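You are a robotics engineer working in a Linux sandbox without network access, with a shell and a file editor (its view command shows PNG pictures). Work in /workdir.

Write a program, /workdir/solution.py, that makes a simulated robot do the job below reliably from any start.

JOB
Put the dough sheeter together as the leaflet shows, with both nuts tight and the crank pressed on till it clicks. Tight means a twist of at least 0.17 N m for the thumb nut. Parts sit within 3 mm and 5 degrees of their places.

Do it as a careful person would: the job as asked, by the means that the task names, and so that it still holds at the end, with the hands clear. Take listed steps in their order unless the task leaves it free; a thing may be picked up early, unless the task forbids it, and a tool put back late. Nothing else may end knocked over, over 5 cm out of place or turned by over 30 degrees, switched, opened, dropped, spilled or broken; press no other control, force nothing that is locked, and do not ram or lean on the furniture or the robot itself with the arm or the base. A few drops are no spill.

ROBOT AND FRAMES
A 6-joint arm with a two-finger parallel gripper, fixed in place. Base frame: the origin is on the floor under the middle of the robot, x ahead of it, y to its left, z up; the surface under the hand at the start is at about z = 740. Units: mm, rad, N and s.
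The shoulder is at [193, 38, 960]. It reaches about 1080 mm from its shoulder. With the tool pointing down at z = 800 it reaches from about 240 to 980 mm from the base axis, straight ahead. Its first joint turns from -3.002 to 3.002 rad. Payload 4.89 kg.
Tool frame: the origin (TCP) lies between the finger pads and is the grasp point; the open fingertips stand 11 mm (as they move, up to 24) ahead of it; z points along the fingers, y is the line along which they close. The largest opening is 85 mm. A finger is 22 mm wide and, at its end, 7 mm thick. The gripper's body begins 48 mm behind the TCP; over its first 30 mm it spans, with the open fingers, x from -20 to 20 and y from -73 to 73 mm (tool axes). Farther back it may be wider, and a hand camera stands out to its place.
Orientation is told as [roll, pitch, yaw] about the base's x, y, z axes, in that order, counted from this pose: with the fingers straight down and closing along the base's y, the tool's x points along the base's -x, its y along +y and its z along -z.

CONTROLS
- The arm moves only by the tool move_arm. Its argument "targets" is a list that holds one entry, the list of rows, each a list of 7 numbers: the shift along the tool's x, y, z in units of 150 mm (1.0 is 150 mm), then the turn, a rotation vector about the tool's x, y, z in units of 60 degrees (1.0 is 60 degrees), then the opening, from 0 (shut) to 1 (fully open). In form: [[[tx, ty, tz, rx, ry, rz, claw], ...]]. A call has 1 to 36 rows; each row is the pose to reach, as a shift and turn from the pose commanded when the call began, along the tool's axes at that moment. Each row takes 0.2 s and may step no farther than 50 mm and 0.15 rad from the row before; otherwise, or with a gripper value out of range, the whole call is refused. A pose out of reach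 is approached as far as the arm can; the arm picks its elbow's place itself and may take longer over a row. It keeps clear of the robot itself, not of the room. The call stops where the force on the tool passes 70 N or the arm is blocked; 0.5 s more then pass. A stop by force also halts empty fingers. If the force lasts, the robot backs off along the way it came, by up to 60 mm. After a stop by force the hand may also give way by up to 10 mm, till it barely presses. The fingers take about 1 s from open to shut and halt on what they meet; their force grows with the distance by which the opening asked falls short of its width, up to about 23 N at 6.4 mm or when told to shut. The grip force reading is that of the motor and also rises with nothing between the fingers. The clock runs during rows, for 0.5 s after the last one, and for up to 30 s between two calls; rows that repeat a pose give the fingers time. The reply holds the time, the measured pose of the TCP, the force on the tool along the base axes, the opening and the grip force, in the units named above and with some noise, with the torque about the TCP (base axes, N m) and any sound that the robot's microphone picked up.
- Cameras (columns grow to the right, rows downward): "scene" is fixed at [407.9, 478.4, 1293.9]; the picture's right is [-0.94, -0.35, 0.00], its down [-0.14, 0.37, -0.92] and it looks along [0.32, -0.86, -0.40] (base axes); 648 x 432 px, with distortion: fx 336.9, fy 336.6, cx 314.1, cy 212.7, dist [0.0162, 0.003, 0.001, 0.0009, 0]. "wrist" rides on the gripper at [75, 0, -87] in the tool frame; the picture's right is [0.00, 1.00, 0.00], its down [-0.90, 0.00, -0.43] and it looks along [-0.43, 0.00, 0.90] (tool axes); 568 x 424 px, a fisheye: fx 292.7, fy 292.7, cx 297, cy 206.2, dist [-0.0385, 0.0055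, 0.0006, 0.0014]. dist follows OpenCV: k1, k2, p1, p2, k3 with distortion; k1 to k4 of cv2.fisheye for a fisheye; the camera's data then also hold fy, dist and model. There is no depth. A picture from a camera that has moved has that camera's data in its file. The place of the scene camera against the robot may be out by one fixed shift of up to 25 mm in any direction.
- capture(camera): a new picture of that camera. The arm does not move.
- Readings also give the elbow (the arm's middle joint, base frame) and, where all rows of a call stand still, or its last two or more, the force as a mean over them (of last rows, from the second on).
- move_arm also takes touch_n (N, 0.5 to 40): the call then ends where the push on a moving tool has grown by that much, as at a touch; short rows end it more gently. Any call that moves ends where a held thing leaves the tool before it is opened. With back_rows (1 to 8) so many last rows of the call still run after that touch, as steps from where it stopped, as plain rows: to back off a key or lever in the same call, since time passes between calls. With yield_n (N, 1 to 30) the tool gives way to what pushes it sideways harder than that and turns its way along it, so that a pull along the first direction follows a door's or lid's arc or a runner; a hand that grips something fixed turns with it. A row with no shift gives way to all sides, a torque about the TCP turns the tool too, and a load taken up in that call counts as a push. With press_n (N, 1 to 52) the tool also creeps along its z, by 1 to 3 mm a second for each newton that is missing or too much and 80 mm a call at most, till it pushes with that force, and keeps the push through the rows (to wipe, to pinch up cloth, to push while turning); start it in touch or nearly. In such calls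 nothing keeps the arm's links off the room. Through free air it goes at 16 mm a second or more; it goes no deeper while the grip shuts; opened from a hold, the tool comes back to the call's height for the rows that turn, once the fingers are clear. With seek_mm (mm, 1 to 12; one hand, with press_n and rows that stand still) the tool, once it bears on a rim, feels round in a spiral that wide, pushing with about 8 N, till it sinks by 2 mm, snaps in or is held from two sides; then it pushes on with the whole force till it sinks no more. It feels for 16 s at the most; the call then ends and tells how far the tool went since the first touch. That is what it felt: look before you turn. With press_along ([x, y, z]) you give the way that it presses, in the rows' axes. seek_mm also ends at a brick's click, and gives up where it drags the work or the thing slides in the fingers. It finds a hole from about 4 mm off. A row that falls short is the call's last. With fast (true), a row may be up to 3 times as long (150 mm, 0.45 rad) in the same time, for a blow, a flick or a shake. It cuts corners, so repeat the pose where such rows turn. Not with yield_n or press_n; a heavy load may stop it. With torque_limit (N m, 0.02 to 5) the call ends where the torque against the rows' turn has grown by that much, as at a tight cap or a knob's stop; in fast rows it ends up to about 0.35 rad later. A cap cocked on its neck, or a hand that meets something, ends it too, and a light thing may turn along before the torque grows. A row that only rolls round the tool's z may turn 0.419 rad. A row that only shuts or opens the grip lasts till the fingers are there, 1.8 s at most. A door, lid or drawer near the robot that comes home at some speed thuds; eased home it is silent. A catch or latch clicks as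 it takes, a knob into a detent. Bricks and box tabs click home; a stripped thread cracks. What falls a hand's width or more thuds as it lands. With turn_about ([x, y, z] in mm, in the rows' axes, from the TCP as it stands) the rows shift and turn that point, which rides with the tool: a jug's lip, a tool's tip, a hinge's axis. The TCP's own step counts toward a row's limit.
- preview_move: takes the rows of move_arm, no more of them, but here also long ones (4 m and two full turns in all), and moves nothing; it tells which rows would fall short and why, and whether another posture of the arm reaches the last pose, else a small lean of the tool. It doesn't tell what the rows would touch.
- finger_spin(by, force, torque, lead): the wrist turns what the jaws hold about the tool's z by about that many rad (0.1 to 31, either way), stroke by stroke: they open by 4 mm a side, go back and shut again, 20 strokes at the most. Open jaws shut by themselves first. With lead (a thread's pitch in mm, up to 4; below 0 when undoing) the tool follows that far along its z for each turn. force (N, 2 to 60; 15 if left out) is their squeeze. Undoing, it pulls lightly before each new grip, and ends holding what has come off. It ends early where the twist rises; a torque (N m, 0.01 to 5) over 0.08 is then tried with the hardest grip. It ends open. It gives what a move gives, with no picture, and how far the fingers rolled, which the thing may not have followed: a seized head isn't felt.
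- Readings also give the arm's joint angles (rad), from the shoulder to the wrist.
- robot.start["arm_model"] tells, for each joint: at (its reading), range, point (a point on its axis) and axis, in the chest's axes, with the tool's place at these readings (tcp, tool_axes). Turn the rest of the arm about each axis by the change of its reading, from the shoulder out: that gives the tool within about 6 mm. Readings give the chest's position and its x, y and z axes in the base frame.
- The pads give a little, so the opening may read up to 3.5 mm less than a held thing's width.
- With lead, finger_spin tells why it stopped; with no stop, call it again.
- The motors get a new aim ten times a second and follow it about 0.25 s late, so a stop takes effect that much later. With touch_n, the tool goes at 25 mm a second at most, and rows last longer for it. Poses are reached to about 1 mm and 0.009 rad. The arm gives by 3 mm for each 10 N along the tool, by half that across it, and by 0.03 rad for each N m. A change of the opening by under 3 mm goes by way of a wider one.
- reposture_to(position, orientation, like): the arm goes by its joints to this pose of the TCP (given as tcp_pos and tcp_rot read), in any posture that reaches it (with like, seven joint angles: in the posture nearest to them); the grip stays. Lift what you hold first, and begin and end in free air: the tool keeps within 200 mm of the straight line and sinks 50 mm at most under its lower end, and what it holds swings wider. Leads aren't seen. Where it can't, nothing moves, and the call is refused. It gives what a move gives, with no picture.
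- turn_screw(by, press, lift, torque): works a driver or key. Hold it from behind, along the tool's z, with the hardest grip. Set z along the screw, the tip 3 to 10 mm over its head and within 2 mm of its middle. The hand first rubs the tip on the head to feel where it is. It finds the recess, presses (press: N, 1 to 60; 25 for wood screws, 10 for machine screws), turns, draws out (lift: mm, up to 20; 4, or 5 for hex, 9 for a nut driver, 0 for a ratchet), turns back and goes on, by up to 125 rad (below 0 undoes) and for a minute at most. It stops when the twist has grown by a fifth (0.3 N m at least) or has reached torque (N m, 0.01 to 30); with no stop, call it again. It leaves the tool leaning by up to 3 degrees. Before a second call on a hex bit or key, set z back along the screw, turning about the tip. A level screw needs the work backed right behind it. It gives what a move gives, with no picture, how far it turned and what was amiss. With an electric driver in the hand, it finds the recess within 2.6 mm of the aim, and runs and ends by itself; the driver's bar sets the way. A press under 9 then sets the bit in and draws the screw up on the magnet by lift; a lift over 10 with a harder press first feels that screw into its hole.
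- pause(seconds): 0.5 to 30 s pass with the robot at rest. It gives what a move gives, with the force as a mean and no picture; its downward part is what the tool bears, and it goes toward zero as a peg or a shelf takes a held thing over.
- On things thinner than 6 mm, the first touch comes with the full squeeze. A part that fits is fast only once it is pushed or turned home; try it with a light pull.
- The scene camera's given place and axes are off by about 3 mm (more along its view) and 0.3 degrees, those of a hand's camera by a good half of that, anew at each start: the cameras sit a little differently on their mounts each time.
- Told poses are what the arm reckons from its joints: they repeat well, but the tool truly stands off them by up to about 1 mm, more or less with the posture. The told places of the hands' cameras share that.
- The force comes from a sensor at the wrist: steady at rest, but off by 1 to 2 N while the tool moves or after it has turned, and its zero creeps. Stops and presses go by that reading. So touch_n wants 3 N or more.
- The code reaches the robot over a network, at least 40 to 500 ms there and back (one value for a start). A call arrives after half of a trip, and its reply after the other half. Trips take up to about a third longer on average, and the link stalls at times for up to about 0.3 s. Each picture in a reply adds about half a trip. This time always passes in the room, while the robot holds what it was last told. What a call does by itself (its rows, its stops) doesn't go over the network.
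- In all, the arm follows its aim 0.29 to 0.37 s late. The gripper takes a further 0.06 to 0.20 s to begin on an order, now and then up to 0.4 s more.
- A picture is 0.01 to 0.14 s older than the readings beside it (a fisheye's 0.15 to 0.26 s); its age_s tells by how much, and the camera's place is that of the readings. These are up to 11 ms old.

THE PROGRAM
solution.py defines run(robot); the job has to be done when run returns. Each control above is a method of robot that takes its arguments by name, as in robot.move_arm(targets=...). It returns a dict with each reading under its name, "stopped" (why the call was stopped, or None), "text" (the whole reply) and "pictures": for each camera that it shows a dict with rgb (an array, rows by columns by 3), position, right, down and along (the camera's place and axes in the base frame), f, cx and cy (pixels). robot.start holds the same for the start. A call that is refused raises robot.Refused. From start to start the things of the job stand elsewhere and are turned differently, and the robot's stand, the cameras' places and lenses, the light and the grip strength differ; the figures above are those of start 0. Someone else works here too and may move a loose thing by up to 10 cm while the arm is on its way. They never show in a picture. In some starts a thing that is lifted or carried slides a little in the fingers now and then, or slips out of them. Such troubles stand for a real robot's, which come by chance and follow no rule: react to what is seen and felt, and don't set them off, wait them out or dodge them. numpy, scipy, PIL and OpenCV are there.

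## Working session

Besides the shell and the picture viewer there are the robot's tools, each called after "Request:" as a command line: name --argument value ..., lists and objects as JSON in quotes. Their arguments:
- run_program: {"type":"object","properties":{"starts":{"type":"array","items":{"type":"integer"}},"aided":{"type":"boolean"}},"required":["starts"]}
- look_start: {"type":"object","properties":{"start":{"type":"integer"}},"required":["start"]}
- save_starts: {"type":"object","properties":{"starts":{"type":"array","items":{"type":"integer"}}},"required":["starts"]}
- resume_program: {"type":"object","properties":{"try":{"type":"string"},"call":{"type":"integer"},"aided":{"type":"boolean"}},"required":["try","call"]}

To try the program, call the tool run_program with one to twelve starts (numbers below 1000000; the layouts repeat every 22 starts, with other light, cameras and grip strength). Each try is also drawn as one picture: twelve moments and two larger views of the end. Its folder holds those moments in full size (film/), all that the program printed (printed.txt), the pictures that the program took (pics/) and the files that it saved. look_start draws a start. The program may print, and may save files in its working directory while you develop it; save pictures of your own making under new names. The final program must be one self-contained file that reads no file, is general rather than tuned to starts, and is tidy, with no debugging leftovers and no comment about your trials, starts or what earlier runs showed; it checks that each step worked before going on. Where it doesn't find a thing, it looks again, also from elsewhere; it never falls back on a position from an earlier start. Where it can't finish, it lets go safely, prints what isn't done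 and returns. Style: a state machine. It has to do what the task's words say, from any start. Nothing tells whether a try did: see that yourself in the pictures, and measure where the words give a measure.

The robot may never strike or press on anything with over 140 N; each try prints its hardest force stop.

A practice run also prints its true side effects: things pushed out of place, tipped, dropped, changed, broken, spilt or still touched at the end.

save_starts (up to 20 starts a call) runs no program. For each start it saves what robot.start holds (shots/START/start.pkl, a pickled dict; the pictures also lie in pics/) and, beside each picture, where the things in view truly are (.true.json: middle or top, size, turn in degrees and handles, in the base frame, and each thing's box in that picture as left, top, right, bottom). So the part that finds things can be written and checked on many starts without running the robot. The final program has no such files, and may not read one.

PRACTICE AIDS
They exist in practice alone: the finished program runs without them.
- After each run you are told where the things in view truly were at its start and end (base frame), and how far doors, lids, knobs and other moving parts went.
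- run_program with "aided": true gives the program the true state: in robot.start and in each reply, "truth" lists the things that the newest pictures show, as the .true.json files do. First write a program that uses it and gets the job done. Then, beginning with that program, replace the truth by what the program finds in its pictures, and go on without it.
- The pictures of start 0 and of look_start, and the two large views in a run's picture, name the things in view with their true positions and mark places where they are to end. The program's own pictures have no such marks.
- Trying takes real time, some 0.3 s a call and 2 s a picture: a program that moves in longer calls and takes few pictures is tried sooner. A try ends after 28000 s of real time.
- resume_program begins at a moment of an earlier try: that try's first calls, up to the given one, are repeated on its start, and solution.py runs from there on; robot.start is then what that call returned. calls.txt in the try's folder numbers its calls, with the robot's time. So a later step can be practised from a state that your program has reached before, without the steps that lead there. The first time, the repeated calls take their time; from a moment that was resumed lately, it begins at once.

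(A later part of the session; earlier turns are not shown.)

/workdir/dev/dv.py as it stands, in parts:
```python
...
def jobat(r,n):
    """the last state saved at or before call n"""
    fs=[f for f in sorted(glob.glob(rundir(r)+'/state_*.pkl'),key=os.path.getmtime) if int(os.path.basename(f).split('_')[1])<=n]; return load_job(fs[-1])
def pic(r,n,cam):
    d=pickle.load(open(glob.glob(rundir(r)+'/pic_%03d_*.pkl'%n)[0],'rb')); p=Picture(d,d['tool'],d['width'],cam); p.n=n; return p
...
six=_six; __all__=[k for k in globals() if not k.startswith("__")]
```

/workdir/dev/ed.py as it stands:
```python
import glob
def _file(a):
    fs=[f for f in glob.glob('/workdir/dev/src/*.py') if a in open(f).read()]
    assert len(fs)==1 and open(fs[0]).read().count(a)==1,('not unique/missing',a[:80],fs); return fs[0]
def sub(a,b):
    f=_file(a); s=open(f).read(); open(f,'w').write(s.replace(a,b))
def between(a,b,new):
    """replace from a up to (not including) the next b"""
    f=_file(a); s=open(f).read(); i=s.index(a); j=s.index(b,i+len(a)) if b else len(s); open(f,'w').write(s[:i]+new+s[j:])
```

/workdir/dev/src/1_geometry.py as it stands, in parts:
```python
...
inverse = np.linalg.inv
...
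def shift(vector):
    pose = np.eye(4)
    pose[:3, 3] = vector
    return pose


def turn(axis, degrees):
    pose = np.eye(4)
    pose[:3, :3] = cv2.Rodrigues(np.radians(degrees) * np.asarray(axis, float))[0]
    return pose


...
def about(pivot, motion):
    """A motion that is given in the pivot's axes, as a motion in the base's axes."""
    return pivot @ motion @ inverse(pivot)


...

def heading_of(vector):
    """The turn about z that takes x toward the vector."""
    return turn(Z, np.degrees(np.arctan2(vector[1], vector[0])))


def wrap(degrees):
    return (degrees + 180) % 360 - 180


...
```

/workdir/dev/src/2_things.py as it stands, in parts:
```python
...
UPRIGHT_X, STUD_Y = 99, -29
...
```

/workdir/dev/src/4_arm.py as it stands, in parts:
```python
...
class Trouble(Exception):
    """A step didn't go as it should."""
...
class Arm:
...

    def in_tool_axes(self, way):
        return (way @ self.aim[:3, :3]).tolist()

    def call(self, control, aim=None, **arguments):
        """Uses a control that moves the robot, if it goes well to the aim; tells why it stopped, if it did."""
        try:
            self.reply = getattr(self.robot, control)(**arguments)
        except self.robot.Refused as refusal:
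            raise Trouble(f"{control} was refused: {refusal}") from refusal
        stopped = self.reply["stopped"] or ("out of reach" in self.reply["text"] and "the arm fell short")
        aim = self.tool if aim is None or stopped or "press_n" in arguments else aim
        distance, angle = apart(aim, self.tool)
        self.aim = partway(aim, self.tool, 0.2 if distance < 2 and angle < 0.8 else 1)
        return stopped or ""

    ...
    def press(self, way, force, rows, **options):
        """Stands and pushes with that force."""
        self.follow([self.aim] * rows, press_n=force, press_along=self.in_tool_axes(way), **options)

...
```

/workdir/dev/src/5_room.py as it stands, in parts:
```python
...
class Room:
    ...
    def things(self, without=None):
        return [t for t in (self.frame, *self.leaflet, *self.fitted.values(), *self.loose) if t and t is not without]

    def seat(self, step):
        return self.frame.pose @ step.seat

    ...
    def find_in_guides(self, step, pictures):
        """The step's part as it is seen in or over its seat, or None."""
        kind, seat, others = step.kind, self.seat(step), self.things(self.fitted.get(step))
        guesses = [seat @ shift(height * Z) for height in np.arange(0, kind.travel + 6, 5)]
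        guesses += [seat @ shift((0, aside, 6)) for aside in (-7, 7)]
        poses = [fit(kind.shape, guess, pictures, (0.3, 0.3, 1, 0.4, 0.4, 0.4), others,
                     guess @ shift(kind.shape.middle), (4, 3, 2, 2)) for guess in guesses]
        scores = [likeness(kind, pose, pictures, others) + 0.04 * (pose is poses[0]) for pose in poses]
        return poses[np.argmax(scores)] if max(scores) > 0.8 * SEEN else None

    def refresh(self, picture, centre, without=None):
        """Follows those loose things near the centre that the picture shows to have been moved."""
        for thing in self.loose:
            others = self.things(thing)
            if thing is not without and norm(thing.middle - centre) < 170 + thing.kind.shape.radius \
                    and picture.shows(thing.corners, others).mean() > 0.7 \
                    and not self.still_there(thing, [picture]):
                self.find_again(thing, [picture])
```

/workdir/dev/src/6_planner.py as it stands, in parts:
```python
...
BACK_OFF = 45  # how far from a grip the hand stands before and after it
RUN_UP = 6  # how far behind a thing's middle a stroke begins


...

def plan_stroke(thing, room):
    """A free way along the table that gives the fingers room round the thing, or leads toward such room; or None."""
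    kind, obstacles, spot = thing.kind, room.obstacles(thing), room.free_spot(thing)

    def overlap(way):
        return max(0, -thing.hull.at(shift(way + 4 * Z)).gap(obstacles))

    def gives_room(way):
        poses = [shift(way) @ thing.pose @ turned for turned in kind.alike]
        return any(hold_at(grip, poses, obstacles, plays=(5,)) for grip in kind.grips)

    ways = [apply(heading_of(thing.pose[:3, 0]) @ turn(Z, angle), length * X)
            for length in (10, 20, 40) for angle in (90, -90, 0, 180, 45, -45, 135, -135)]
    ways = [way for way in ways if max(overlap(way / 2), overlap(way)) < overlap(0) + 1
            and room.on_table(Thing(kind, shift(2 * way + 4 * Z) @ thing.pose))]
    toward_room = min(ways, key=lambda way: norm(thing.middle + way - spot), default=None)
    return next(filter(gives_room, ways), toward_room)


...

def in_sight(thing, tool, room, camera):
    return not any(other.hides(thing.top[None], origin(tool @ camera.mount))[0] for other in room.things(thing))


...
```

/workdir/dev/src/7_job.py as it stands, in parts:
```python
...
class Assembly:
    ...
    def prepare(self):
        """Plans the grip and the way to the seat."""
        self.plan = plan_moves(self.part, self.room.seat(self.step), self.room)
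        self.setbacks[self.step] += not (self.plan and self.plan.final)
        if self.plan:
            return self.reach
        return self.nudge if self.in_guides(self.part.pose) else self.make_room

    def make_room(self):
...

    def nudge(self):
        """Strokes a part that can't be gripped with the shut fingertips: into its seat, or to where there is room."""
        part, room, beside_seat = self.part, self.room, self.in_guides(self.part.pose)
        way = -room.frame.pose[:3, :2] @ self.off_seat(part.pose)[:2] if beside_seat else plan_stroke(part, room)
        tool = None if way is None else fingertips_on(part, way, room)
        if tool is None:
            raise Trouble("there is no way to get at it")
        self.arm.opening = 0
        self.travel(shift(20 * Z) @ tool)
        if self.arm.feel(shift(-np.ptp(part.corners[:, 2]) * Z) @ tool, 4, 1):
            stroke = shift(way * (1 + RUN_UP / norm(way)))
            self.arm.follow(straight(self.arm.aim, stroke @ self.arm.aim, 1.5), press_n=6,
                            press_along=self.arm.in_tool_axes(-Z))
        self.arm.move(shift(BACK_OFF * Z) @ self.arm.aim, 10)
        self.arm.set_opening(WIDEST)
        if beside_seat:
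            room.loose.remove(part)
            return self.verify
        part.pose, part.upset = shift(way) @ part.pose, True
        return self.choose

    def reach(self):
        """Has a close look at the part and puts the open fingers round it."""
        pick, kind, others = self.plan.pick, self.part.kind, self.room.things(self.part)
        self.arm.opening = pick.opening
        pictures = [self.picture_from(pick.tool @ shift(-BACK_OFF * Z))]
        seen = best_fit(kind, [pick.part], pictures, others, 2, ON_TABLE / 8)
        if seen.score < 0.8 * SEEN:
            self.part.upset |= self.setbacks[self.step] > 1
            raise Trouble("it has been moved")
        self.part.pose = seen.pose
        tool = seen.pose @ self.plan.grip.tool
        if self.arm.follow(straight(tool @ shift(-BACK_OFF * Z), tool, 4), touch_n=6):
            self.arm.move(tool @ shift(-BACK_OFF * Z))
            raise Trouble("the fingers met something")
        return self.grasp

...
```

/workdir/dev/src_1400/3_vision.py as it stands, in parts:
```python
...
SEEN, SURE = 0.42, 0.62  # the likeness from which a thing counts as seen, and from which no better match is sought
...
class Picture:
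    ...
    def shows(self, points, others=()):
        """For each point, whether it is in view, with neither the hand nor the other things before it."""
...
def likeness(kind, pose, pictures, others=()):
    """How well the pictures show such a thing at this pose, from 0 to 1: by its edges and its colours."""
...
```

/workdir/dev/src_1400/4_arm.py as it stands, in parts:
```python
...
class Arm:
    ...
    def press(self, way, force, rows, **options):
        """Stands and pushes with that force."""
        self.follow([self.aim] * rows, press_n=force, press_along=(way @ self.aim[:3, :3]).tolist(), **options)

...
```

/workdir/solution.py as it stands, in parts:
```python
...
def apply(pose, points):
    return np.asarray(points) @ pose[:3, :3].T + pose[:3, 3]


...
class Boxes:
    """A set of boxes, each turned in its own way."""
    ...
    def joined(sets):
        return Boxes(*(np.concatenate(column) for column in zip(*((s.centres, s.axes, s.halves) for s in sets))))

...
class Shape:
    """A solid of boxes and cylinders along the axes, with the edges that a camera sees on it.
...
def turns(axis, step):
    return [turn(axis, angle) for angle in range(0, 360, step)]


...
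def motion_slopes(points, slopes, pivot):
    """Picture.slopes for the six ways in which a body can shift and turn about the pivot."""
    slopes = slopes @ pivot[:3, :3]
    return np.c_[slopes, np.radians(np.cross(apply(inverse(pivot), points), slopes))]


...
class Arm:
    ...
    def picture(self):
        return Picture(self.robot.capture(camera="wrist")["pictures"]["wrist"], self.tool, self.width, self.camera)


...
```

```bash
cd /workdir/dev; export OMP_NUM_THREADS=1 OPENBLAS_NUM_THREADS=1; cp -r src src_1430; sed -n 196,214p src_1400/7_job.py; cat > e1.py <<'E'
from ed import *
between('def heading_of(vector):','def wrap(','')
between('    def in_tool_axes(self, way):','    def call(','')
sub('press_along=self.in_tool_axes(way), **options)','press_along=(way @ self.aim[:3, :3]).tolist(), **options)')
sub("RUN_UP = 6  # how far behind a thing's middle a stroke begins\n",'')
between('def plan_stroke(thing, room):','def in_sight(','')
old=open('src_1400/7_job.py').read(); nudge=old[old.index('    def nudge(self):'):old.index('    def reach(self):')]
between('    def nudge(self):','    def reach(self):',nudge)
sub('''                    return self.reach
        return self.nudge
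''','''                    return self.reach
        raise Trouble("there is no way to grip it")
''')
sub('''        guesses += [seat @ shift((0, aside, 6)) for aside in (-7, 7)]
''','''        for side in (-1, 1):
            one_end_up = about(shift(side * UPRIGHT_X * X), turn(Y, side * np.degrees(kind.travel / 2 / UPRIGHT_X)))
            guesses += [seat @ shift((0, 7 * side, 6)), seat @ one_end_up]
''')
sub('if max(scores) > 0.8 * SEEN else None','if max(scores) > SEEN else None')
sub('picture.shows(thing.corners, others).mean() > 0.7','picture.shows(thing.corners, others).mean() > 0.6')
E
python e1.py; cat > t39.py <<'E'
from dv import *
r='028_start32'; j=jobat(r,148); P=[]
for n in (149,151,153):
    P.append(pic(r,n,j.arm.camera)); o=j.room.find_in_guides(j.step,P)
    print(n,None if o is None else (six(inverse(j.room.seat(j.step))@o),likeness(j.step.kind,o,P,j.room.things())))
E
python t39.py; grep -h "guides" ../runs/02[0-6]_*/log.txt | sed -E "s/ +guides (left |right )?//; s/\('\(.*\)', '//; s/'\)//" | awk '{v=$NF; $NF=""; if(v!="None"){ if(!($0 in m)||v<m[$0])m[$0]=v; c[$0]++}} END{for(k in m)print k,m[k],c[k]}'
```

```text
        return self.reach

    def nudge(self):
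        """Strokes a part that has come to rest beside its seat into it, with the shut fingertips."""
        frame, obstacles, shut = self.room.frame, self.room.obstacles(self.part), hand(0)
        aside = frame.pose[:3, :3] @ (self.off_seat(self.part.pose) * (1, 1, 0))
        place = shift(self.part.top + aside + (fingertip(0) - 8) * Z - origin(frame.pose)) @ frame.pose
        tool = max((place @ way @ DOWN for way in turns(Z, 90)), key=lambda tool: clearance(tool, shut, obstacles))
        if clearance(tool, shut, obstacles) < 1:
            raise Trouble("there is no way to get at it")
        self.arm.opening = 0
        self.travel(shift(25 * Z) @ tool)
        if self.arm.feel(tool, 4, 1):
            self.arm.follow(straight(self.arm.aim, shift(-1.5 * aside) @ self.arm.aim, 1), press_n=6)
        self.arm.move(shift(BACK_OFF * Z) @ self.arm.aim, 10)
        self.arm.set_opening(WIDEST)
        self.room.loose.remove(self.part)
        return self.verify

149 ('(-1.43 -0.76 16.79 | 0.12 -9.57  0.04)', np.float64(0.7155555555555556))
151 ('(-1.22 -0.71 15.41 | 0.25 -9.45  0.05)', np.float64(0.5916461916461916))
153 ('(-1.16 -0.80 15.50 | 0.23 -9.51  0.04)', np.float64(0.5258649093904448))
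drive roller  0.57 14
thumb nut  0.53 20
cap bar  0.68 24
take-off table  0.63 14
bed block  0.65 34
gap block  0.54 24
top block  0.62 32
crank  0.44 16
flour pan  0.60 10
plain roller  0.60 11
finger guard  0.75 13
feed table  0.60 13
```

```bash
cd /workdir/dev; grep "guides crank" ../runs/0*/log.txt | sed 's/..\/runs\///; s/log.txt://' | tail -50
```

```text
018_start35/      guides crank ('( 0.03  0.00 -0.73 | 0.14 -0.10  0.17)', '0.57')
018_start36/      guides crank ('(-0.11  0.10 -0.61 | 0.13  0.04  0.00)', '0.60')
018_start37/      guides crank ('( 0.09 -0.12 -0.51 |-0.10 -0.03  0.06)', '0.44')
018_start40/      guides crank ('( 0.09  0.18 -0.65 |-0.05 -0.01  0.13)', '0.47')
018_start42/      guides crank ('( 0.11 -0.34 -0.90 |-0.17 -0.09  0.09)', '0.50')
019_start45/      guides crank ('( 0.05  0.11 -0.23 |-0.07 -0.09  0.20)', '0.46')
019_start54/      guides crank ('( 0.05 -0.25 -0.69 |-0.20  0.02 -0.01)', '0.49')
019_start55/      guides crank ('( 0.11  0.06 -0.27 |-0.05  0.02  0.27)', '0.52')
021_start47/      guides crank ('( 0.06  0.14 -0.30 |-0.01 -0.01  0.60)', '0.44')
021_start53/      guides crank ('( 0.08 -0.28 -0.08 |-0.17 -0.10  0.31)', '0.45')
026_start56/      guides crank ('( 0.05 -0.14 -0.91 |-0.07 -0.13  0.20)', '0.52')
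026_start56/      guides crank ('( 0.24 -0.25 -1.02 |-0.06 -0.17  0.31)', '0.53')
026_start57/      guides crank ('(-0.16  0.12 -0.88 |-0.08  0.03  0.23)', '0.46')
026_start58/      guides crank ('(-0.18  0.19 -0.79 | 0.15  0.08 -0.19)', '0.57')
026_start59/      guides crank ('( 0.10  0.01 -0.85 |-0.13 -0.05  0.05)', '0.54')
026_start59/      guides crank ('( 0.32  0.03 -0.77 |-0.01 -0.15  0.07)', '0.48')
026_start60/      guides crank ('(-0.06  0.44 -0.43 | 0.07  0.04  0.13)', '0.62')
026_start61/      guides crank ('( 0.02 -0.35 -0.23 | 0.05  0.05 -0.48)', '0.47')
026_start61/      guides crank ('( 0.07 -0.45 -0.56 | 0.12  0.08 -0.36)', '0.44')
026_start62/      guides crank ('( 0.10 -0.13 -0.56 | 0.08 -0.06 -0.41)', '0.47')
026_start62/      guides crank ('( 0.20 -0.24 -0.66 | 0.06 -0.01 -0.33)', '0.46')
026_start63/      guides crank ('( 0.07 -0.01  0.08 |-0.09 -0.06  0.18)', '0.50')
026_start64/      guides crank ('( 0.11 -0.18 -0.88 |-0.19 -0.07  0.22)', '0.53')
026_start64/      guides crank ('( 0.20 -0.15 -0.83 |-0.15 -0.13  0.24)', '0.48')
027_start22/      guides crank ('( 0.26 -0.31 -0.87 |-0.35 -0.13  0.44)', '0.52')
027_start22/      guides crank ('( 0.45 -0.54 -1.01 |-0.40 -0.20  0.60)', '0.57')
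```

```bash
cd /workdir/dev; cat src/3_vision.py; sed -n 110,205p src/1_geometry.py
```

```text
# ----------------------------------------------------------------------------------------- vision

WOOD = np.array([200.0, 165.0, 115.0])  # pictures are balanced so that the table has this colour
ANY_HUE = (-180, 180)
COLOURS = {  # ranges of hue, saturation and brightness
    "wood": [((26, 46), (0.27, 0.56), (85, 999)), ((26, 62), (0.2, 0.45), (190, 999))],
    "pale": [((-20, 80), (0, 0.25), (85, 999)), (ANY_HUE, (0, 0.12), (150, 999)), ((25, 45), (0, 0.3), (60, 150))],
    "grey": [(ANY_HUE, (0, 0.27), (0, 999))],
    "dark": [(ANY_HUE, (0, 0.36), (0, 125))],
    "teal": [((130, 212), (0.1, 1), (15, 999))],
    "blue": [((208, 250), (0.3, 1), (30, 999))],
    "green": [((75, 140), (0.28, 1), (20, 999))],
    "red": [((-20, 14), (0.42, 1), (40, 999))],
    "orange": [((14, 31), (0.6, 1), (70, 999)), ((14, 36), (0.52, 1), (195, 999))],
    "yellow": [((32, 65), (0.54, 1), (50, 999))],
}
SEEN, SURE = 0.42, 0.62  # the likeness from which a thing counts as seen, and from which no better match is sought
EDGE_WAYS = 8  # edges are sorted into so many directions
ON_TABLE = np.array([20, 20, 0, 0, 0, 20.0])  # how freely a fit may shift and turn a thing
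ANYHOW = np.array([5, 5, 5, 8, 8, 8.0])


def hue_saturation_value(image):
    return cv2.split(cv2.cvtColor(image.astype(np.float32), cv2.COLOR_RGB2HSV))


class Camera:
    """What all pictures of the hand's camera share: its place on the tool and its colour cast."""

    def __init__(self, data, tool):
        pose = shift(data["position"])
        pose[:3, :3] = Rotation.from_matrix(np.c_[data["right"], data["down"], data["along"]]).as_matrix()
        self.mount = inverse(tool) @ pose
        hue, saturation, value = hue_saturation_value(cv2.blur(data["rgb"], (5, 5)))
        warm = (hue > 20) & (hue < 50) & (saturation < 0.6) & (value > 0.6 * np.percentile(value, 80))
        wood = warm & (saturation > 0.75 * np.percentile(saturation[warm], 90))
        self.gains = WOOD / np.median(data["rgb"][wood], axis=0)


class Picture:
    """A picture of the hand's camera."""

    def __init__(self, data, tool, opening, camera):
        self.data, self.tool, self.camera = data, tool, camera
        self.image = cv2.GaussianBlur((data["rgb"] * camera.gains).astype(np.float32), (0, 0), 0.7)
        self.size = np.array(self.image.shape[1::-1])
        self.free = np.zeros(self.image.shape[:2], np.uint8)  # 1 where the hand isn't in the way
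        cv2.circle(self.free, (int(data["cx"]), int(data["cy"])), int(1.03 * data["f"]), 1, -1)
        cv2.rectangle(self.free, (0, 0), tuple(self.size - 1), 0, 6)
        body = hand(opening).at(tool)
        for points in body.lattice((-1, 0, 1))[hand(opening).centres[:, 2] > -80]:
            cv2.fillConvexPoly(self.free, cv2.convexHull(self.project(points).astype(np.int32)), 0)
        self.free = cv2.erode(self.free, np.ones((7, 7)))
        self.masks = {}

    @property
    def pose(self):
        return self.tool @ self.camera.mount

    def project(self, points):
        local = apply(inverse(self.pose), points)
        off_axis = np.maximum(norm(local[..., :2], axis=-1), 1e-9)
        angle = np.arctan2(off_axis, local[..., 2])
        scale = angle * np.polyval([*self.data["dist"][::-1], 1], angle ** 2) / off_axis
        return local[..., :2] * scale[..., None] * (self.data["f"], self.data["fy"]) + (self.data["cx"], self.data["cy"])

    @staticmethod
    def sample(layer, pixels, how=cv2.INTER_LINEAR):
        """The layer's values at rows of pixels, 0 beyond the picture."""
        return cv2.remap(layer, pixels.astype(np.float32), None, how)

    def shows(self, points, others=()):
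        """For each point, whether it is in view, with neither the hand nor the other things before it."""
        if not len(points):
            return np.zeros(0, bool)
        seen = self.sample(self.free, self.project(points)[None])[0] > 0
        for other in others:
            seen[seen] = ~other.hides(points[seen], origin(self.pose))
        return seen

    def mask(self, colour):
        if colour not in self.masks:
            hue, saturation, value = hue_saturation_value(self.image)
            inside = [((hue - first) % 360 <= last - first) & (weakest <= saturation) & (saturation <= strongest)
                      & (darkest <= value) & (value <= brightest)
                      for (first, last), (weakest, strongest), (darkest, brightest) in COLOURS[colour]]
            self.masks[colour] = np.any(inside, axis=0).astype(np.uint8)
        return self.masks[colour]

    def colours(self, colour, points, others=()):
        """For those of the points that are in view, whether they have the colour."""
        return list(self.sample(self.mask(colour), self.project(points)[None])[0][self.shows(points, others)])

    @cached_property
    def edge_nearness(self):
        """For each direction, how near every pixel is to an edge that runs in it: from 255 on one to 0 far off."""
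        slopes = np.stack([cv2.Sobel(self.image, -1, 1, 0), cv2.Sobel(self.image, -1, 0, 1)])
        steepest = (slopes ** 2).sum(0).argmax(2)[None, :, :, None]
        across, down = np.take_along_axis(slopes, steepest, 3)[..., 0]
        least = max(20, 2.5 * np.median(np.hypot(across, down)[self.free > 0]))
        edges = cv2.Canny(across.astype(np.int16), down.astype(np.int16), least, 1.8 * least, L2gradient=True) > 0
        ways = np.arctan2(down, across)
        blank = [~edges | (abs(np.sin(ways - np.pi * k / EDGE_WAYS)) > 0.42) for k in range(EDGE_WAYS)]
        distances = np.array([cv2.distanceTransform(each.astype(np.uint8), cv2.DIST_L2, 3) for each in blank])
        return (255 * (1 - distances.clip(0, 3.5) / 3.5)).astype(np.uint8)

    def outline(self, shape, pose, others=()):
        """The shape's edges in view: their points, their pixels and their normals in the picture."""
        edges = shape.edges(apply(inverse(pose), origin(self.pose)))
        points = apply(pose, edges[:, :3])
        pixels = self.project(points)
        along = self.project(apply(pose, edges[:, :3] + edges[:, 3:])) - pixels
        lengths = norm(along, axis=1)
        keep = self.shows(points, others) & (lengths * norm(points - origin(self.pose), axis=1) > 0.2 * self.data["f"])
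        return points[keep], pixels[keep], along[keep, ::-1] * (1, -1) / lengths[keep, None]

    def slopes(self, points, normals):
        """How many pixels each point goes along its normal for 1 mm along x, y and z."""
        return ((self.project(points + np.eye(3)[:, None]) - self.project(points)) * normals).sum(2).T

    def nearest_edges(self, pixels, normals, reach):
        """How far along each normal the best edge within reach lies, and how strong it is."""
        steps = np.arange(-reach - 1, reach + 1.01, 0.5)
        lines = pixels[:, None] + normals[:, None] * steps[:, None]
        beside = (normals[:, ::-1] * (1, -1))[:, None]
        profiles = sum(self.sample(self.image, lines + k * beside, cv2.INTER_CUBIC) for k in (-1, 0, 1)) / 3
        slopes = norm(profiles[:, 2:] - profiles[:, :-2], axis=2)
        before, here, after, steps = slopes[:, :-2], slopes[:, 1:-1], slopes[:, 2:], steps[2:-2]
        peaks = here * ((here >= before) & (here > after))
        best = (np.arange(len(pixels)), (np.sqrt(peaks) * np.exp(-0.6 * (steps / reach) ** 2)).argmax(1))
        bend = np.minimum(before[best] - 2 * here[best] + after[best], -1e-6)
        return steps[best[1]] + np.clip(0.25 * (before[best] - after[best]) / bend, -0.5, 0.5), peaks[best]


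def motion_slopes(points, slopes, pivot):
    """Picture.slopes for the six ways in which a body can shift and turn about the pivot."""
    slopes = slopes @ pivot[:3, :3]
    return np.c_[slopes, np.radians(np.cross(apply(inverse(pivot), points), slopes))]


def fit(shape, pose, pictures, freedom, others=(), pivot=None, reaches=(3, 2, 2, 1.5), mount_freedom=(0,) * 6):
    """Moves the pose until the shape's edges lie on those of the pictures.

    The freedom tells how far the pose may be off, along and about the pivot's axes. With a
    mount_freedom, the camera's place on the tool is set right in the same go.
    """
    pivot = shift(apply(pose, shape.middle)) if pivot is None else pivot
    scales = np.r_[freedom, mount_freedom]
    total = np.zeros(12)
    for reach in reaches:
        stiffness, pull = np.eye(12), -total
        for picture in pictures:
            points, pixels, normals = picture.outline(shape, pose, others)
            if len(points):
                offsets, strengths = picture.nearest_edges(pixels, normals, reach)
                weights = np.clip((strengths - 3) / 15, 0, 1) / (1 + (3 * offsets / reach) ** 2) ** 2
                slopes = picture.slopes(points, normals)
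                rows = np.c_[motion_slopes(points, slopes, pivot), -motion_slopes(points, slopes, picture.pose)] * scales
                stiffness += rows.T @ (rows * weights[:, None])
                pull += rows.T @ (offsets * weights)
        step = np.linalg.solve(stiffness, pull)
        total += step
        pose = about(pivot, twist(step[:6] * scales[:6])) @ pose
        pictures[0].camera.mount = pictures[0].camera.mount @ twist(step[6:] * scales[6:])
    return pose


def likeness(kind, pose, pictures, others=()):
    """How well the pictures show such a thing at this pose, from 0 to 1: by its edges and its colours."""
    patch = kind.patch or kind.shape.hull
    sizes = patch.halves.prod(1)
    inner = apply(pose, np.vstack(patch.lattice((-0.6, 0, 0.6))[sizes > sizes.max() / 8]))
    on_edge, in_colour, marked = [False] * 5, [0.0], [0.5]
    for picture in pictures:
        _, pixels, normals = picture.outline(kind.shape, pose, others)
        if len(pixels):
            offsets, strengths = picture.nearest_edges(pixels, normals, 3)
            on_edge += list((abs(offsets) < 1) & (strengths > 6))
        in_colour += picture.colours(kind.colour, inner, others)
        if kind.mark:
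            marked += picture.colours(kind.mark[0], apply(pose, kind.mark[1]), others)
    return np.mean(on_edge) * min(1, np.mean(in_colour) / 0.6) * min(1, 0.3 + np.mean(marked))


def likeliest(ways, pictures, others):
    """Of the ways in which one thing may lie, the one that fits well and explains most edges."""
    return max(ways, key=lambda way: way.score ** 2 * sum(len(picture.outline(way.kind.shape, way.pose, others)[0])
                                                          for picture in pictures))


def best_pictures(thing, pictures, others=(), count=3):
    """The pictures that show most of the thing from near by."""
    worth = [picture.shows(thing.corners, others).mean() ** 2 / norm(thing.middle - origin(picture.pose))
             for picture in pictures]
    return [pictures[k] for k in np.argsort(worth)[::-1][:count] if worth[k] >= 0.4 * max(worth)]


class Chart:
    """A square piece of the table, as a grid onto which pictures are laid."""

    def __init__(self, centre, half, cell=3.0):
        self.cell, self.corner = cell, np.asarray(centre[:2]) - half
        steps = np.arange(0, 2 * half, cell)
        self.places = self.corner + np.stack(np.meshgrid(steps, steps), -1)

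    def cells(self, points):
        return np.round((np.asarray(points)[..., :2] - self.corner) / self.cell).astype(np.int32)

    def share(self, colour, pictures, height):
        """For each cell at this height, how far the pictures show the colour; steep views count most."""
        points = np.dstack([self.places, np.full(self.places.shape[:2], height)])
        votes, weights = 0, 1e-3
        for picture in pictures:
            rays, pixels = origin(picture.pose) - points, picture.project(points)
            weight = picture.sample(picture.free, pixels) * (rays[..., 2] / norm(rays, axis=2)) ** 8
            votes = votes + weight * picture.sample(picture.mask(colour), pixels)
            weights = weights + weight
        return (votes / weights).astype(np.float32)


def colour_guesses(kind, rest, headings, pictures, chart, count, allowed):
    """The poses at which a thing resting so would best cover a patch of its colour."""
    patch = (kind.patch or kind.shape.hull).at(rest)
    share = chart.share(kind.colour, pictures, np.average(patch.centres[:, 2], weights=patch.halves.prod(1)))
    share[~allowed] *= 0.6  # a pale floor is no pale part
    stencil = Chart((0, 0), chart.cell * int(norm(patch.lattice((-1, 1))[..., :2], axis=2).max() / chart.cell + 7),
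                    chart.cell)
    scores = np.empty((len(headings), *share.shape), np.float32)
    for layer, heading in zip(scores, headings):
        inside = np.zeros(stencil.places.shape[:2], np.float32)
        for corners in patch.at(turn(Z, heading)).lattice((-1, 1)):
            cv2.fillConvexPoly(inside, cv2.convexHull(stencil.cells(corners)), 1)
        around = cv2.dilate(inside, np.ones((9, 9))) - cv2.dilate(inside, np.ones((3, 3)))
        kernel = inside / inside.sum() - around / around.sum()
        layer[:] = allowed * cv2.filter2D(share, -1, kernel, borderType=cv2.BORDER_CONSTANT)
    guesses = []
    while len(guesses) < count and scores.max() > 0.15:
        heading, row, column = np.unravel_index(scores.argmax(), scores.shape)
        guesses.append((shift((*chart.places[row, column], 0)) @ turn(Z, headings[heading]) @ rest, scores.max()))
        scores[:, norm(chart.places - chart.places[row, column], axis=2) < np.clip(kind.shape.radius, 25, 50)] = 0
    return guesses


def edge_guesses(shape, pose, pictures, pivot, span, count=2):
    """The poses that lay most edges on edges, of those shifted in the pivot's xy plane and turned about its z."""
    step = max(1.5, shape.radius / 70)
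    shifts = step * np.array(list(itertools.product(range(-6, 7), repeat=2)))
    guesses = []
    for angle in np.linspace(-span, span, 1 + 2 * round(np.radians(span) * shape.radius / (1.3 * step))):
        turned = about(pivot, turn(Z, angle)) @ pose
        hits = [np.zeros((3, len(shifts)))]
        for picture in pictures:
            points, pixels, normals = (column[::2] for column in picture.outline(shape, turned))
            moves = np.stack([picture.project(points + axis) - pixels for axis in pivot[:3, :2].T], 1)
            spots = np.clip(np.round(pixels[:, None] + shifts @ moves), 0, picture.size - 1).astype(int)
            ways = np.round(np.arctan2(normals[:, 1], normals[:, 0]) * EDGE_WAYS / np.pi).astype(int) % EDGE_WAYS
            hits.append(picture.edge_nearness[ways[:, None], spots[..., 1], spots[..., 0]])
        scores = np.vstack(hits).mean(0)
        guesses.append((scores.max(), shift(pivot[:3, :2] @ shifts[scores.argmax()]) @ turned))
    return [pose for _, pose in sorted(guesses, key=lambda guess: -guess[0])[:count]]


def slanted_guesses(kind, centres, pictures, ground, count=24):
    """Poses near the centres and over the ground, at any slant, that put the thing within its colour in the pictures."""
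    points = np.vstack((kind.patch or kind.shape.hull).lattice((-0.9, 0, 0.9)))
    middle, random = points.mean(0), np.random.default_rng(0)
    off_colour = [cv2.distanceTransform(1 - each.free * each.mask(kind.colour), cv2.DIST_L2, 3) for each in pictures]
    poses = np.array([shift(centre) for centre in centres] * 70)
    poses[:, :3, :3] = Rotation.random(len(poses), random).as_matrix()
    misses = np.full(len(poses), np.inf)
    for stride in np.geomspace(12, 0.8, 300):
        trials, steps = poses.copy(), random.normal(0, stride, (2, len(poses), 3))
        trials[:, :3, 3] += steps[0]
        trials[:, :3, :3] = Rotation.from_rotvec(steps[1] / kind.shape.radius).as_matrix() @ poses[:, :3, :3]
        moved = (points - middle) @ trials[:, :3, :3].transpose(0, 2, 1) + trials[:, None, :3, 3]
        missed = sum(np.sqrt(each.sample(layer, each.project(moved).clip(8, each.size - 9))).mean(1)
                     for each, layer in zip(pictures, off_colour))
        missed += np.maximum(ground - moved[..., 2].min(1), 0)
        better = missed < misses
        poses[better], misses[better] = trials[better], missed[better]
    return poses[np.argsort(misses)[:count]] @ shift(-middle)


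def best_fit(kind, guesses, pictures, others, span, freedom=ON_TABLE):
    """The thing as it best fits the pictures near any of the guesses, turned by up to span."""
    poses = []
    for guess in guesses:
        starts = [guess, fit(kind.shape, guess, pictures, freedom, others, reaches=(9, 7, 5)),
                  *edge_guesses(kind.shape, guess, pictures[:2], shift(apply(guess, kind.shape.middle)), span)]
        poses += [fit(kind.shape, start, pictures, freedom, others) for start in starts]
    return likeliest([Thing(kind, pose, likeness(kind, pose, pictures, others)) for pose in poses], pictures, others)


def find(kind, rests, pictures, chart, count, allowed, others, headings=range(0, 360, 10)):
    """Things of this kind that the pictures may show on the allowed cells of the chart."""
    for rest in rests:
        for guess, contrast in colour_guesses(kind, rest, headings, pictures, chart, count, allowed):
            reverse = about(shift(apply(guess, kind.shape.middle)), turn(Z, 180)) @ guess
            best = best_pictures(Thing(kind, guess), pictures, others)
            rough = best_fit(kind, [guess] if kind.reversible(rest) else [guess, reverse], best, others,
                             min(90, 2200 / kind.shape.radius))
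            thing = best_fit(kind, [rough.pose], best, others, 0) if rough.score > 0.25 else rough
            thing.score *= min(1, 0.4 + contrast)
            yield thing
            if thing.score > SURE:
                break


                - abs(axes @ other.axes[theirs]) @ other.halves[theirs, :, None])
        return min(enough, gaps.max(1).min())


class Shape:
    """A solid of boxes and cylinders along the axes, with the edges that a camera sees on it.

    Boxes are (x0, x1, y0, y1, z0, z1); the smooth ones show no edges. Cylinders and holes are
    (one end, other end, radius); the rounded ones show no rims. Lines are further edges, as pairs of points.
    """

    def __init__(self, boxes=(), cylinders=(), holes=(), lines=(), smooth=(), rounded=(), spacing=2.0):
        self.spacing = spacing
        self.limits = np.sort(np.reshape([*boxes, *smooth], (-1, 3, 2)).astype(float))
        self.cylinders = [self._rod(*cylinder) for cylinder in (*cylinders, *rounded)]
        around = [np.c_[a - r * (1 - abs(axis)), a + length * axis + r * (1 - abs(axis))]
                  for a, axis, length, r in self.cylinders]
        self.hull = Boxes.between([*self.limits, *around])
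        self.corners = self.hull.lattice((-1, 1)).reshape(-1, 3)
        self.middle = (self.corners.min(0) + self.corners.max(0)) / 2
        self.radius = norm(self.corners - self.middle, axis=1).max()
        holes = [self._rod(*hole) for hole in holes]
        edges = [self._line(a, b) for a, b in lines]
        edges += [self._box_edges(limits, holes) for limits in self.limits[:len(boxes)]]
        edges += [self._rims(*cylinder) for cylinder in self.cylinders[:len(cylinders)]]
        for hole in holes:
            rims = self._rims(*hole)
            edges.append(rims[(abs(rims[:, None, :3] - self.hull.centres) < self.hull.halves + 0.01).all(2).any(1)])
        self.fixed_edges = np.vstack(edges)

    @staticmethod
    def _rod(a, b, radius):
        along = np.subtract(b, a, dtype=float)
        return np.array(a, float), along / norm(along), norm(along), radius

    def _line(self, a, b):
        """Rows of (point, direction) along a line."""
        along = np.subtract(b, a, dtype=float)
        count = max(1, int(norm(along) / self.spacing))
        points = a + np.outer((np.arange(count) + 0.5) / count, along)
        return np.c_[points, np.tile(along / norm(along), (count, 1))]

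    def _rims(self, start, axis, length, radius):
        count = max(12, int(2 * np.pi * radius / self.spacing))
        angles = (np.arange(count) + 0.5) * 2 * np.pi / count
        out = np.outer(np.cos(angles), np.roll(axis, 1)) + np.outer(np.sin(angles), np.roll(axis, 2))
        return np.vstack([np.c_[start + end * axis + radius * out, np.cross(axis, out)] for end in (0, length)])

    def _box_edges(self, limits, holes):
        """The box's edges, less those that lie flush with another box or in a hole."""
        pairs = itertools.combinations(itertools.product(*limits), 2)
        edges = np.vstack([self._line(a, b) for a, b in pairs if np.not_equal(a, b).sum() == 1])
        points, u, v = edges[:, :3], np.roll(edges[:, 3:], 1, 1), np.roll(edges[:, 3:], 2, 1)
        probes = np.array([points + 0.05 * (i * u + j * v) for i in (1, -1) for j in (1, -1)])[:, :, None]
        filled = ((probes > self.limits[..., 0]) & (probes < self.limits[..., 1])).all(3).any(2)
        keep = filled.sum(0) % 2 == 1
        for start, axis, _, radius in holes:
            keep &= norm(np.cross(points - start, axis), axis=1) > radius
        return edges[keep]

    def hides(self, points, eye, margin=-0.15):
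        """For each point, whether the solid (grown by the margin) lies between it and the eye."""
        rays = eye - points + 1e-9
        low = (self.limits[..., 0] - margin - points[:, None]) / rays[:, None]
        high = (self.limits[..., 1] + margin - points[:, None]) / rays[:, None]
        spans = [(np.minimum(low, high).max(2).T, np.maximum(low, high).min(2).T)]
        for start, axis, length, radius in self.cylinders:
            across, heading = np.cross(points - start, axis), np.cross(rays, axis)
            square = (heading ** 2).sum(1)
            nearest = -(across * heading).sum(1) / square
            half = np.sqrt(np.maximum(nearest ** 2 - ((across ** 2).sum(1) - (radius + margin) ** 2) / square, 0))
            ends = (np.array([[-margin], [length + margin]]) - (points - start) @ axis) / (rays @ axis)
            spans.append((np.maximum(nearest - half, ends.min(0)), np.minimum(nearest + half, ends.max(0))))
        enter, leave = (np.vstack(column) for column in zip(*spans))
        return ((leave > np.maximum(enter, 0)) & (enter < 1)).any(0)

    def edges(self, eye):
        """Rows of (point, direction) on the edges and outlines that are seen from the eye."""
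        edges = [self.fixed_edges]
        for start, axis, length, radius in self.cylinders:
            side = np.cross(axis, eye - start)
            ratio = radius / max(norm(side), 1e-9)
            if ratio < 1:
                side /= norm(side)
                for sign in (1, -1):
                    foot = start + radius * (ratio * np.cross(side, axis) + sign * np.sqrt(1 - ratio ** 2) * side)
                    edges.append(self._line(foot, foot + length * axis))
        edges = np.vstack(edges)
        return edges[~self.hides(edges[:, :3], eye)]
```

```bash
cd /workdir/dev; python - <<'E'
from ed import *
sub('if max(scores) > SEEN else None','if max(scores) > 0.9 * SEEN else None')
E
grep -n -B12 -A3 -E "force|blocked" ../runs/028_start29/log.txt | grep -v -E "likeness|fit " | cut -c1-220 | tail -30; cat ../runs/028_start29/printed.txt | head -30
```

```text
5282-EXAMINE [drive roller] call 297 cpu 472
5283-    #298 t1090 move_a21  p[-115.4   52.6  215.8] F[ 0.8  1.6 -3.2] M[-0.24 -0.13 -0.09] w85.1 g0  
5284-    #300 t1095 move_a21  p[-70.6  16.2 219.5] F[0.1 0.6 0.8] M[-0.13  0.   -0.02] w85.1 g0  
5285:    #302 t1098 move_a16  p[-65.   28.9 203.2] F[ 0.1 -0.6  3.6] M[-0.   -0.16 -0.06] w85.1 g0 row 13: the force on the tool passed its limit at 78 N (the readings are from after the stop) stops so far: 1, the hardes
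5286:TROUBLE stopped in row 13: the force on the tool passed its limit at 78 N (the readings are from after the stop); the commanded pose is now the measured one
5287-RECOVER [drive roller] call 302 cpu 472
5288-FINISH [drive roller] call 302 cpu 472
5289-    #303 t1100 move_a5  p[-66.5  26.9 301.7] F[ 0.2 -0.8  3.9] M[ 0.01 -0.14 -0.07] w85.1 g0  stops so far: 1, the hardest at 78 N
group 1
flour pan: DROP row 4
flour pan: DROP row 5
drive roller: DROP row 15
drive roller: it can't be made out
drive roller: it has been moved
drive roller: it can't be made out
drive roller: it can't be made out
drive roller: it can't be made out
drive roller: stopped in row 13: the force on the tool passed its limit at 78 N (the readings are from after the stop); the commanded pose is now the measured one
FAILED drive roller
The dough sheeter is put together.
```

```bash
cd /workdir; cat dev/src/[1-8]*.py > /tmp/final.py; awk 'length>120{print FILENAME":"FNR": "length": "$0}' dev/src/[1-8]*.py; python -m pyflakes /tmp/final.py 2>&1 | head; python - <<'E'
import ast,re,collections
s=open('/tmp/final.py').read(); t=ast.parse(s)
names=collections.Counter(re.findall(r'[A-Za-z_]\w*',s))
for n in ast.walk(t):
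    if isinstance(n,(ast.FunctionDef,ast.ClassDef)) and names[n.name]<2: print('unused',n.name)
    if isinstance(n,ast.Name) and isinstance(n.ctx,ast.Store) and names[n.id]<2: print('unused var',n.id)
# unused args / locals
for f in ast.walk(t):
    if isinstance(f,ast.FunctionDef):
        loads={x.id for x in ast.walk(f) if isinstance(x,ast.Name) and isinstance(x.ctx,ast.Load)}
        for a in f.args.args:
            if a.arg not in loads and a.arg!='self': print(f.name,'arg',a.arg)
        for x in ast.walk(f):
            if isinstance(x,ast.Name) and isinstance(x.ctx,ast.Store) and x.id not in loads and x.id!='_': print(f.name,'local',x.id)
E
cat dev/src/8_run.py
```

```text
dev/src/2_things.py:177: 121:     [(Y, 12, (0, 0, 42), 7, 0), (X, 50, (0, 0, 43), 3, 2), *((X, 50, (0, y, 42), 0, 3) for y in (4, -4))], [turn(X, 90)],
dev/src/3_vision.py:65: 121:         return local[..., :2] * scale[..., None] * (self.data["f"], self.data["fy"]) + (self.data["cx"], self.data["cy"])
dev/src/3_vision.py:158: 121:                 rows = np.c_[motion_slopes(points, slopes, pivot), -motion_slopes(points, slopes, picture.pose)] * scales
dev/src/3_vision.py:264: 121:     """Poses near the centres and over the ground, at any slant, that put the thing within its colour in the pictures."""
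dev/src/6_planner.py:84: 123:     poses, solids = [spot @ heading @ rest for rest in rests for heading in turns(Z, 45)], Boxes.joined(room.solids(thing))
python3.13: No module named pyflakes
def run(robot):
    job = Assembly(robot)
    job.run(job.survey)
```

```bash
cd /workdir/dev; cat > e1.py <<'E'
from ed import *
sub('''for y in (4, -4))], [turn(X, 90)],
    stand=Shape(''','''for y in (4, -4))],
    [turn(X, 90)], stand=Shape(''')
sub('''        local = apply(inverse(self.pose), points)
        off_axis''','''        local, lens = apply(inverse(self.pose), points), self.data
        off_axis''')
sub('''np.polyval([*self.data["dist"][::-1], 1], angle ** 2) / off_axis
        return local[..., :2] * scale[..., None] * (self.data["f"], self.data["fy"]) + (self.data["cx"], self.data["cy"])''','''np.polyval([*lens["dist"][::-1], 1], angle ** 2) / off_axis
        return local[..., :2] * scale[..., None] * (lens["f"], lens["fy"]) + (lens["cx"], lens["cy"])''')
sub('''                rows = np.c_[motion_slopes(points, slopes, pivot), -motion_slopes(points, slopes, picture.pose)] * scales
''','''                rows = np.c_[motion_slopes(points, slopes, pivot), -motion_slopes(points, slopes, picture.pose)]
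                rows *= scales
''')
sub('"""Poses near the centres and over the ground, at any slant, that put the thing within its colour in the pictures."""','"""Poses near the centres and over the ground, at any slant, that put the thing where its colour is seen."""')
sub('''    poses, solids = [spot @ heading @ rest for rest in rests for heading in turns(Z, 45)], Boxes.joined(room.solids(thing))
''','''    poses = [spot @ heading @ rest for rest in rests for heading in turns(Z, 45)]
    solids = Boxes.joined(room.solids(thing))
''')
E
python e1.py; cd ..; cat dev/src/[1-8]*.py > solution.py; awk 'length>120' solution.py; wc -l solution.py; python -c "import runpy; runpy.run_path('solution.py')"; cp solution.py dev/final_a.py
```

```text
1693 solution.py
```

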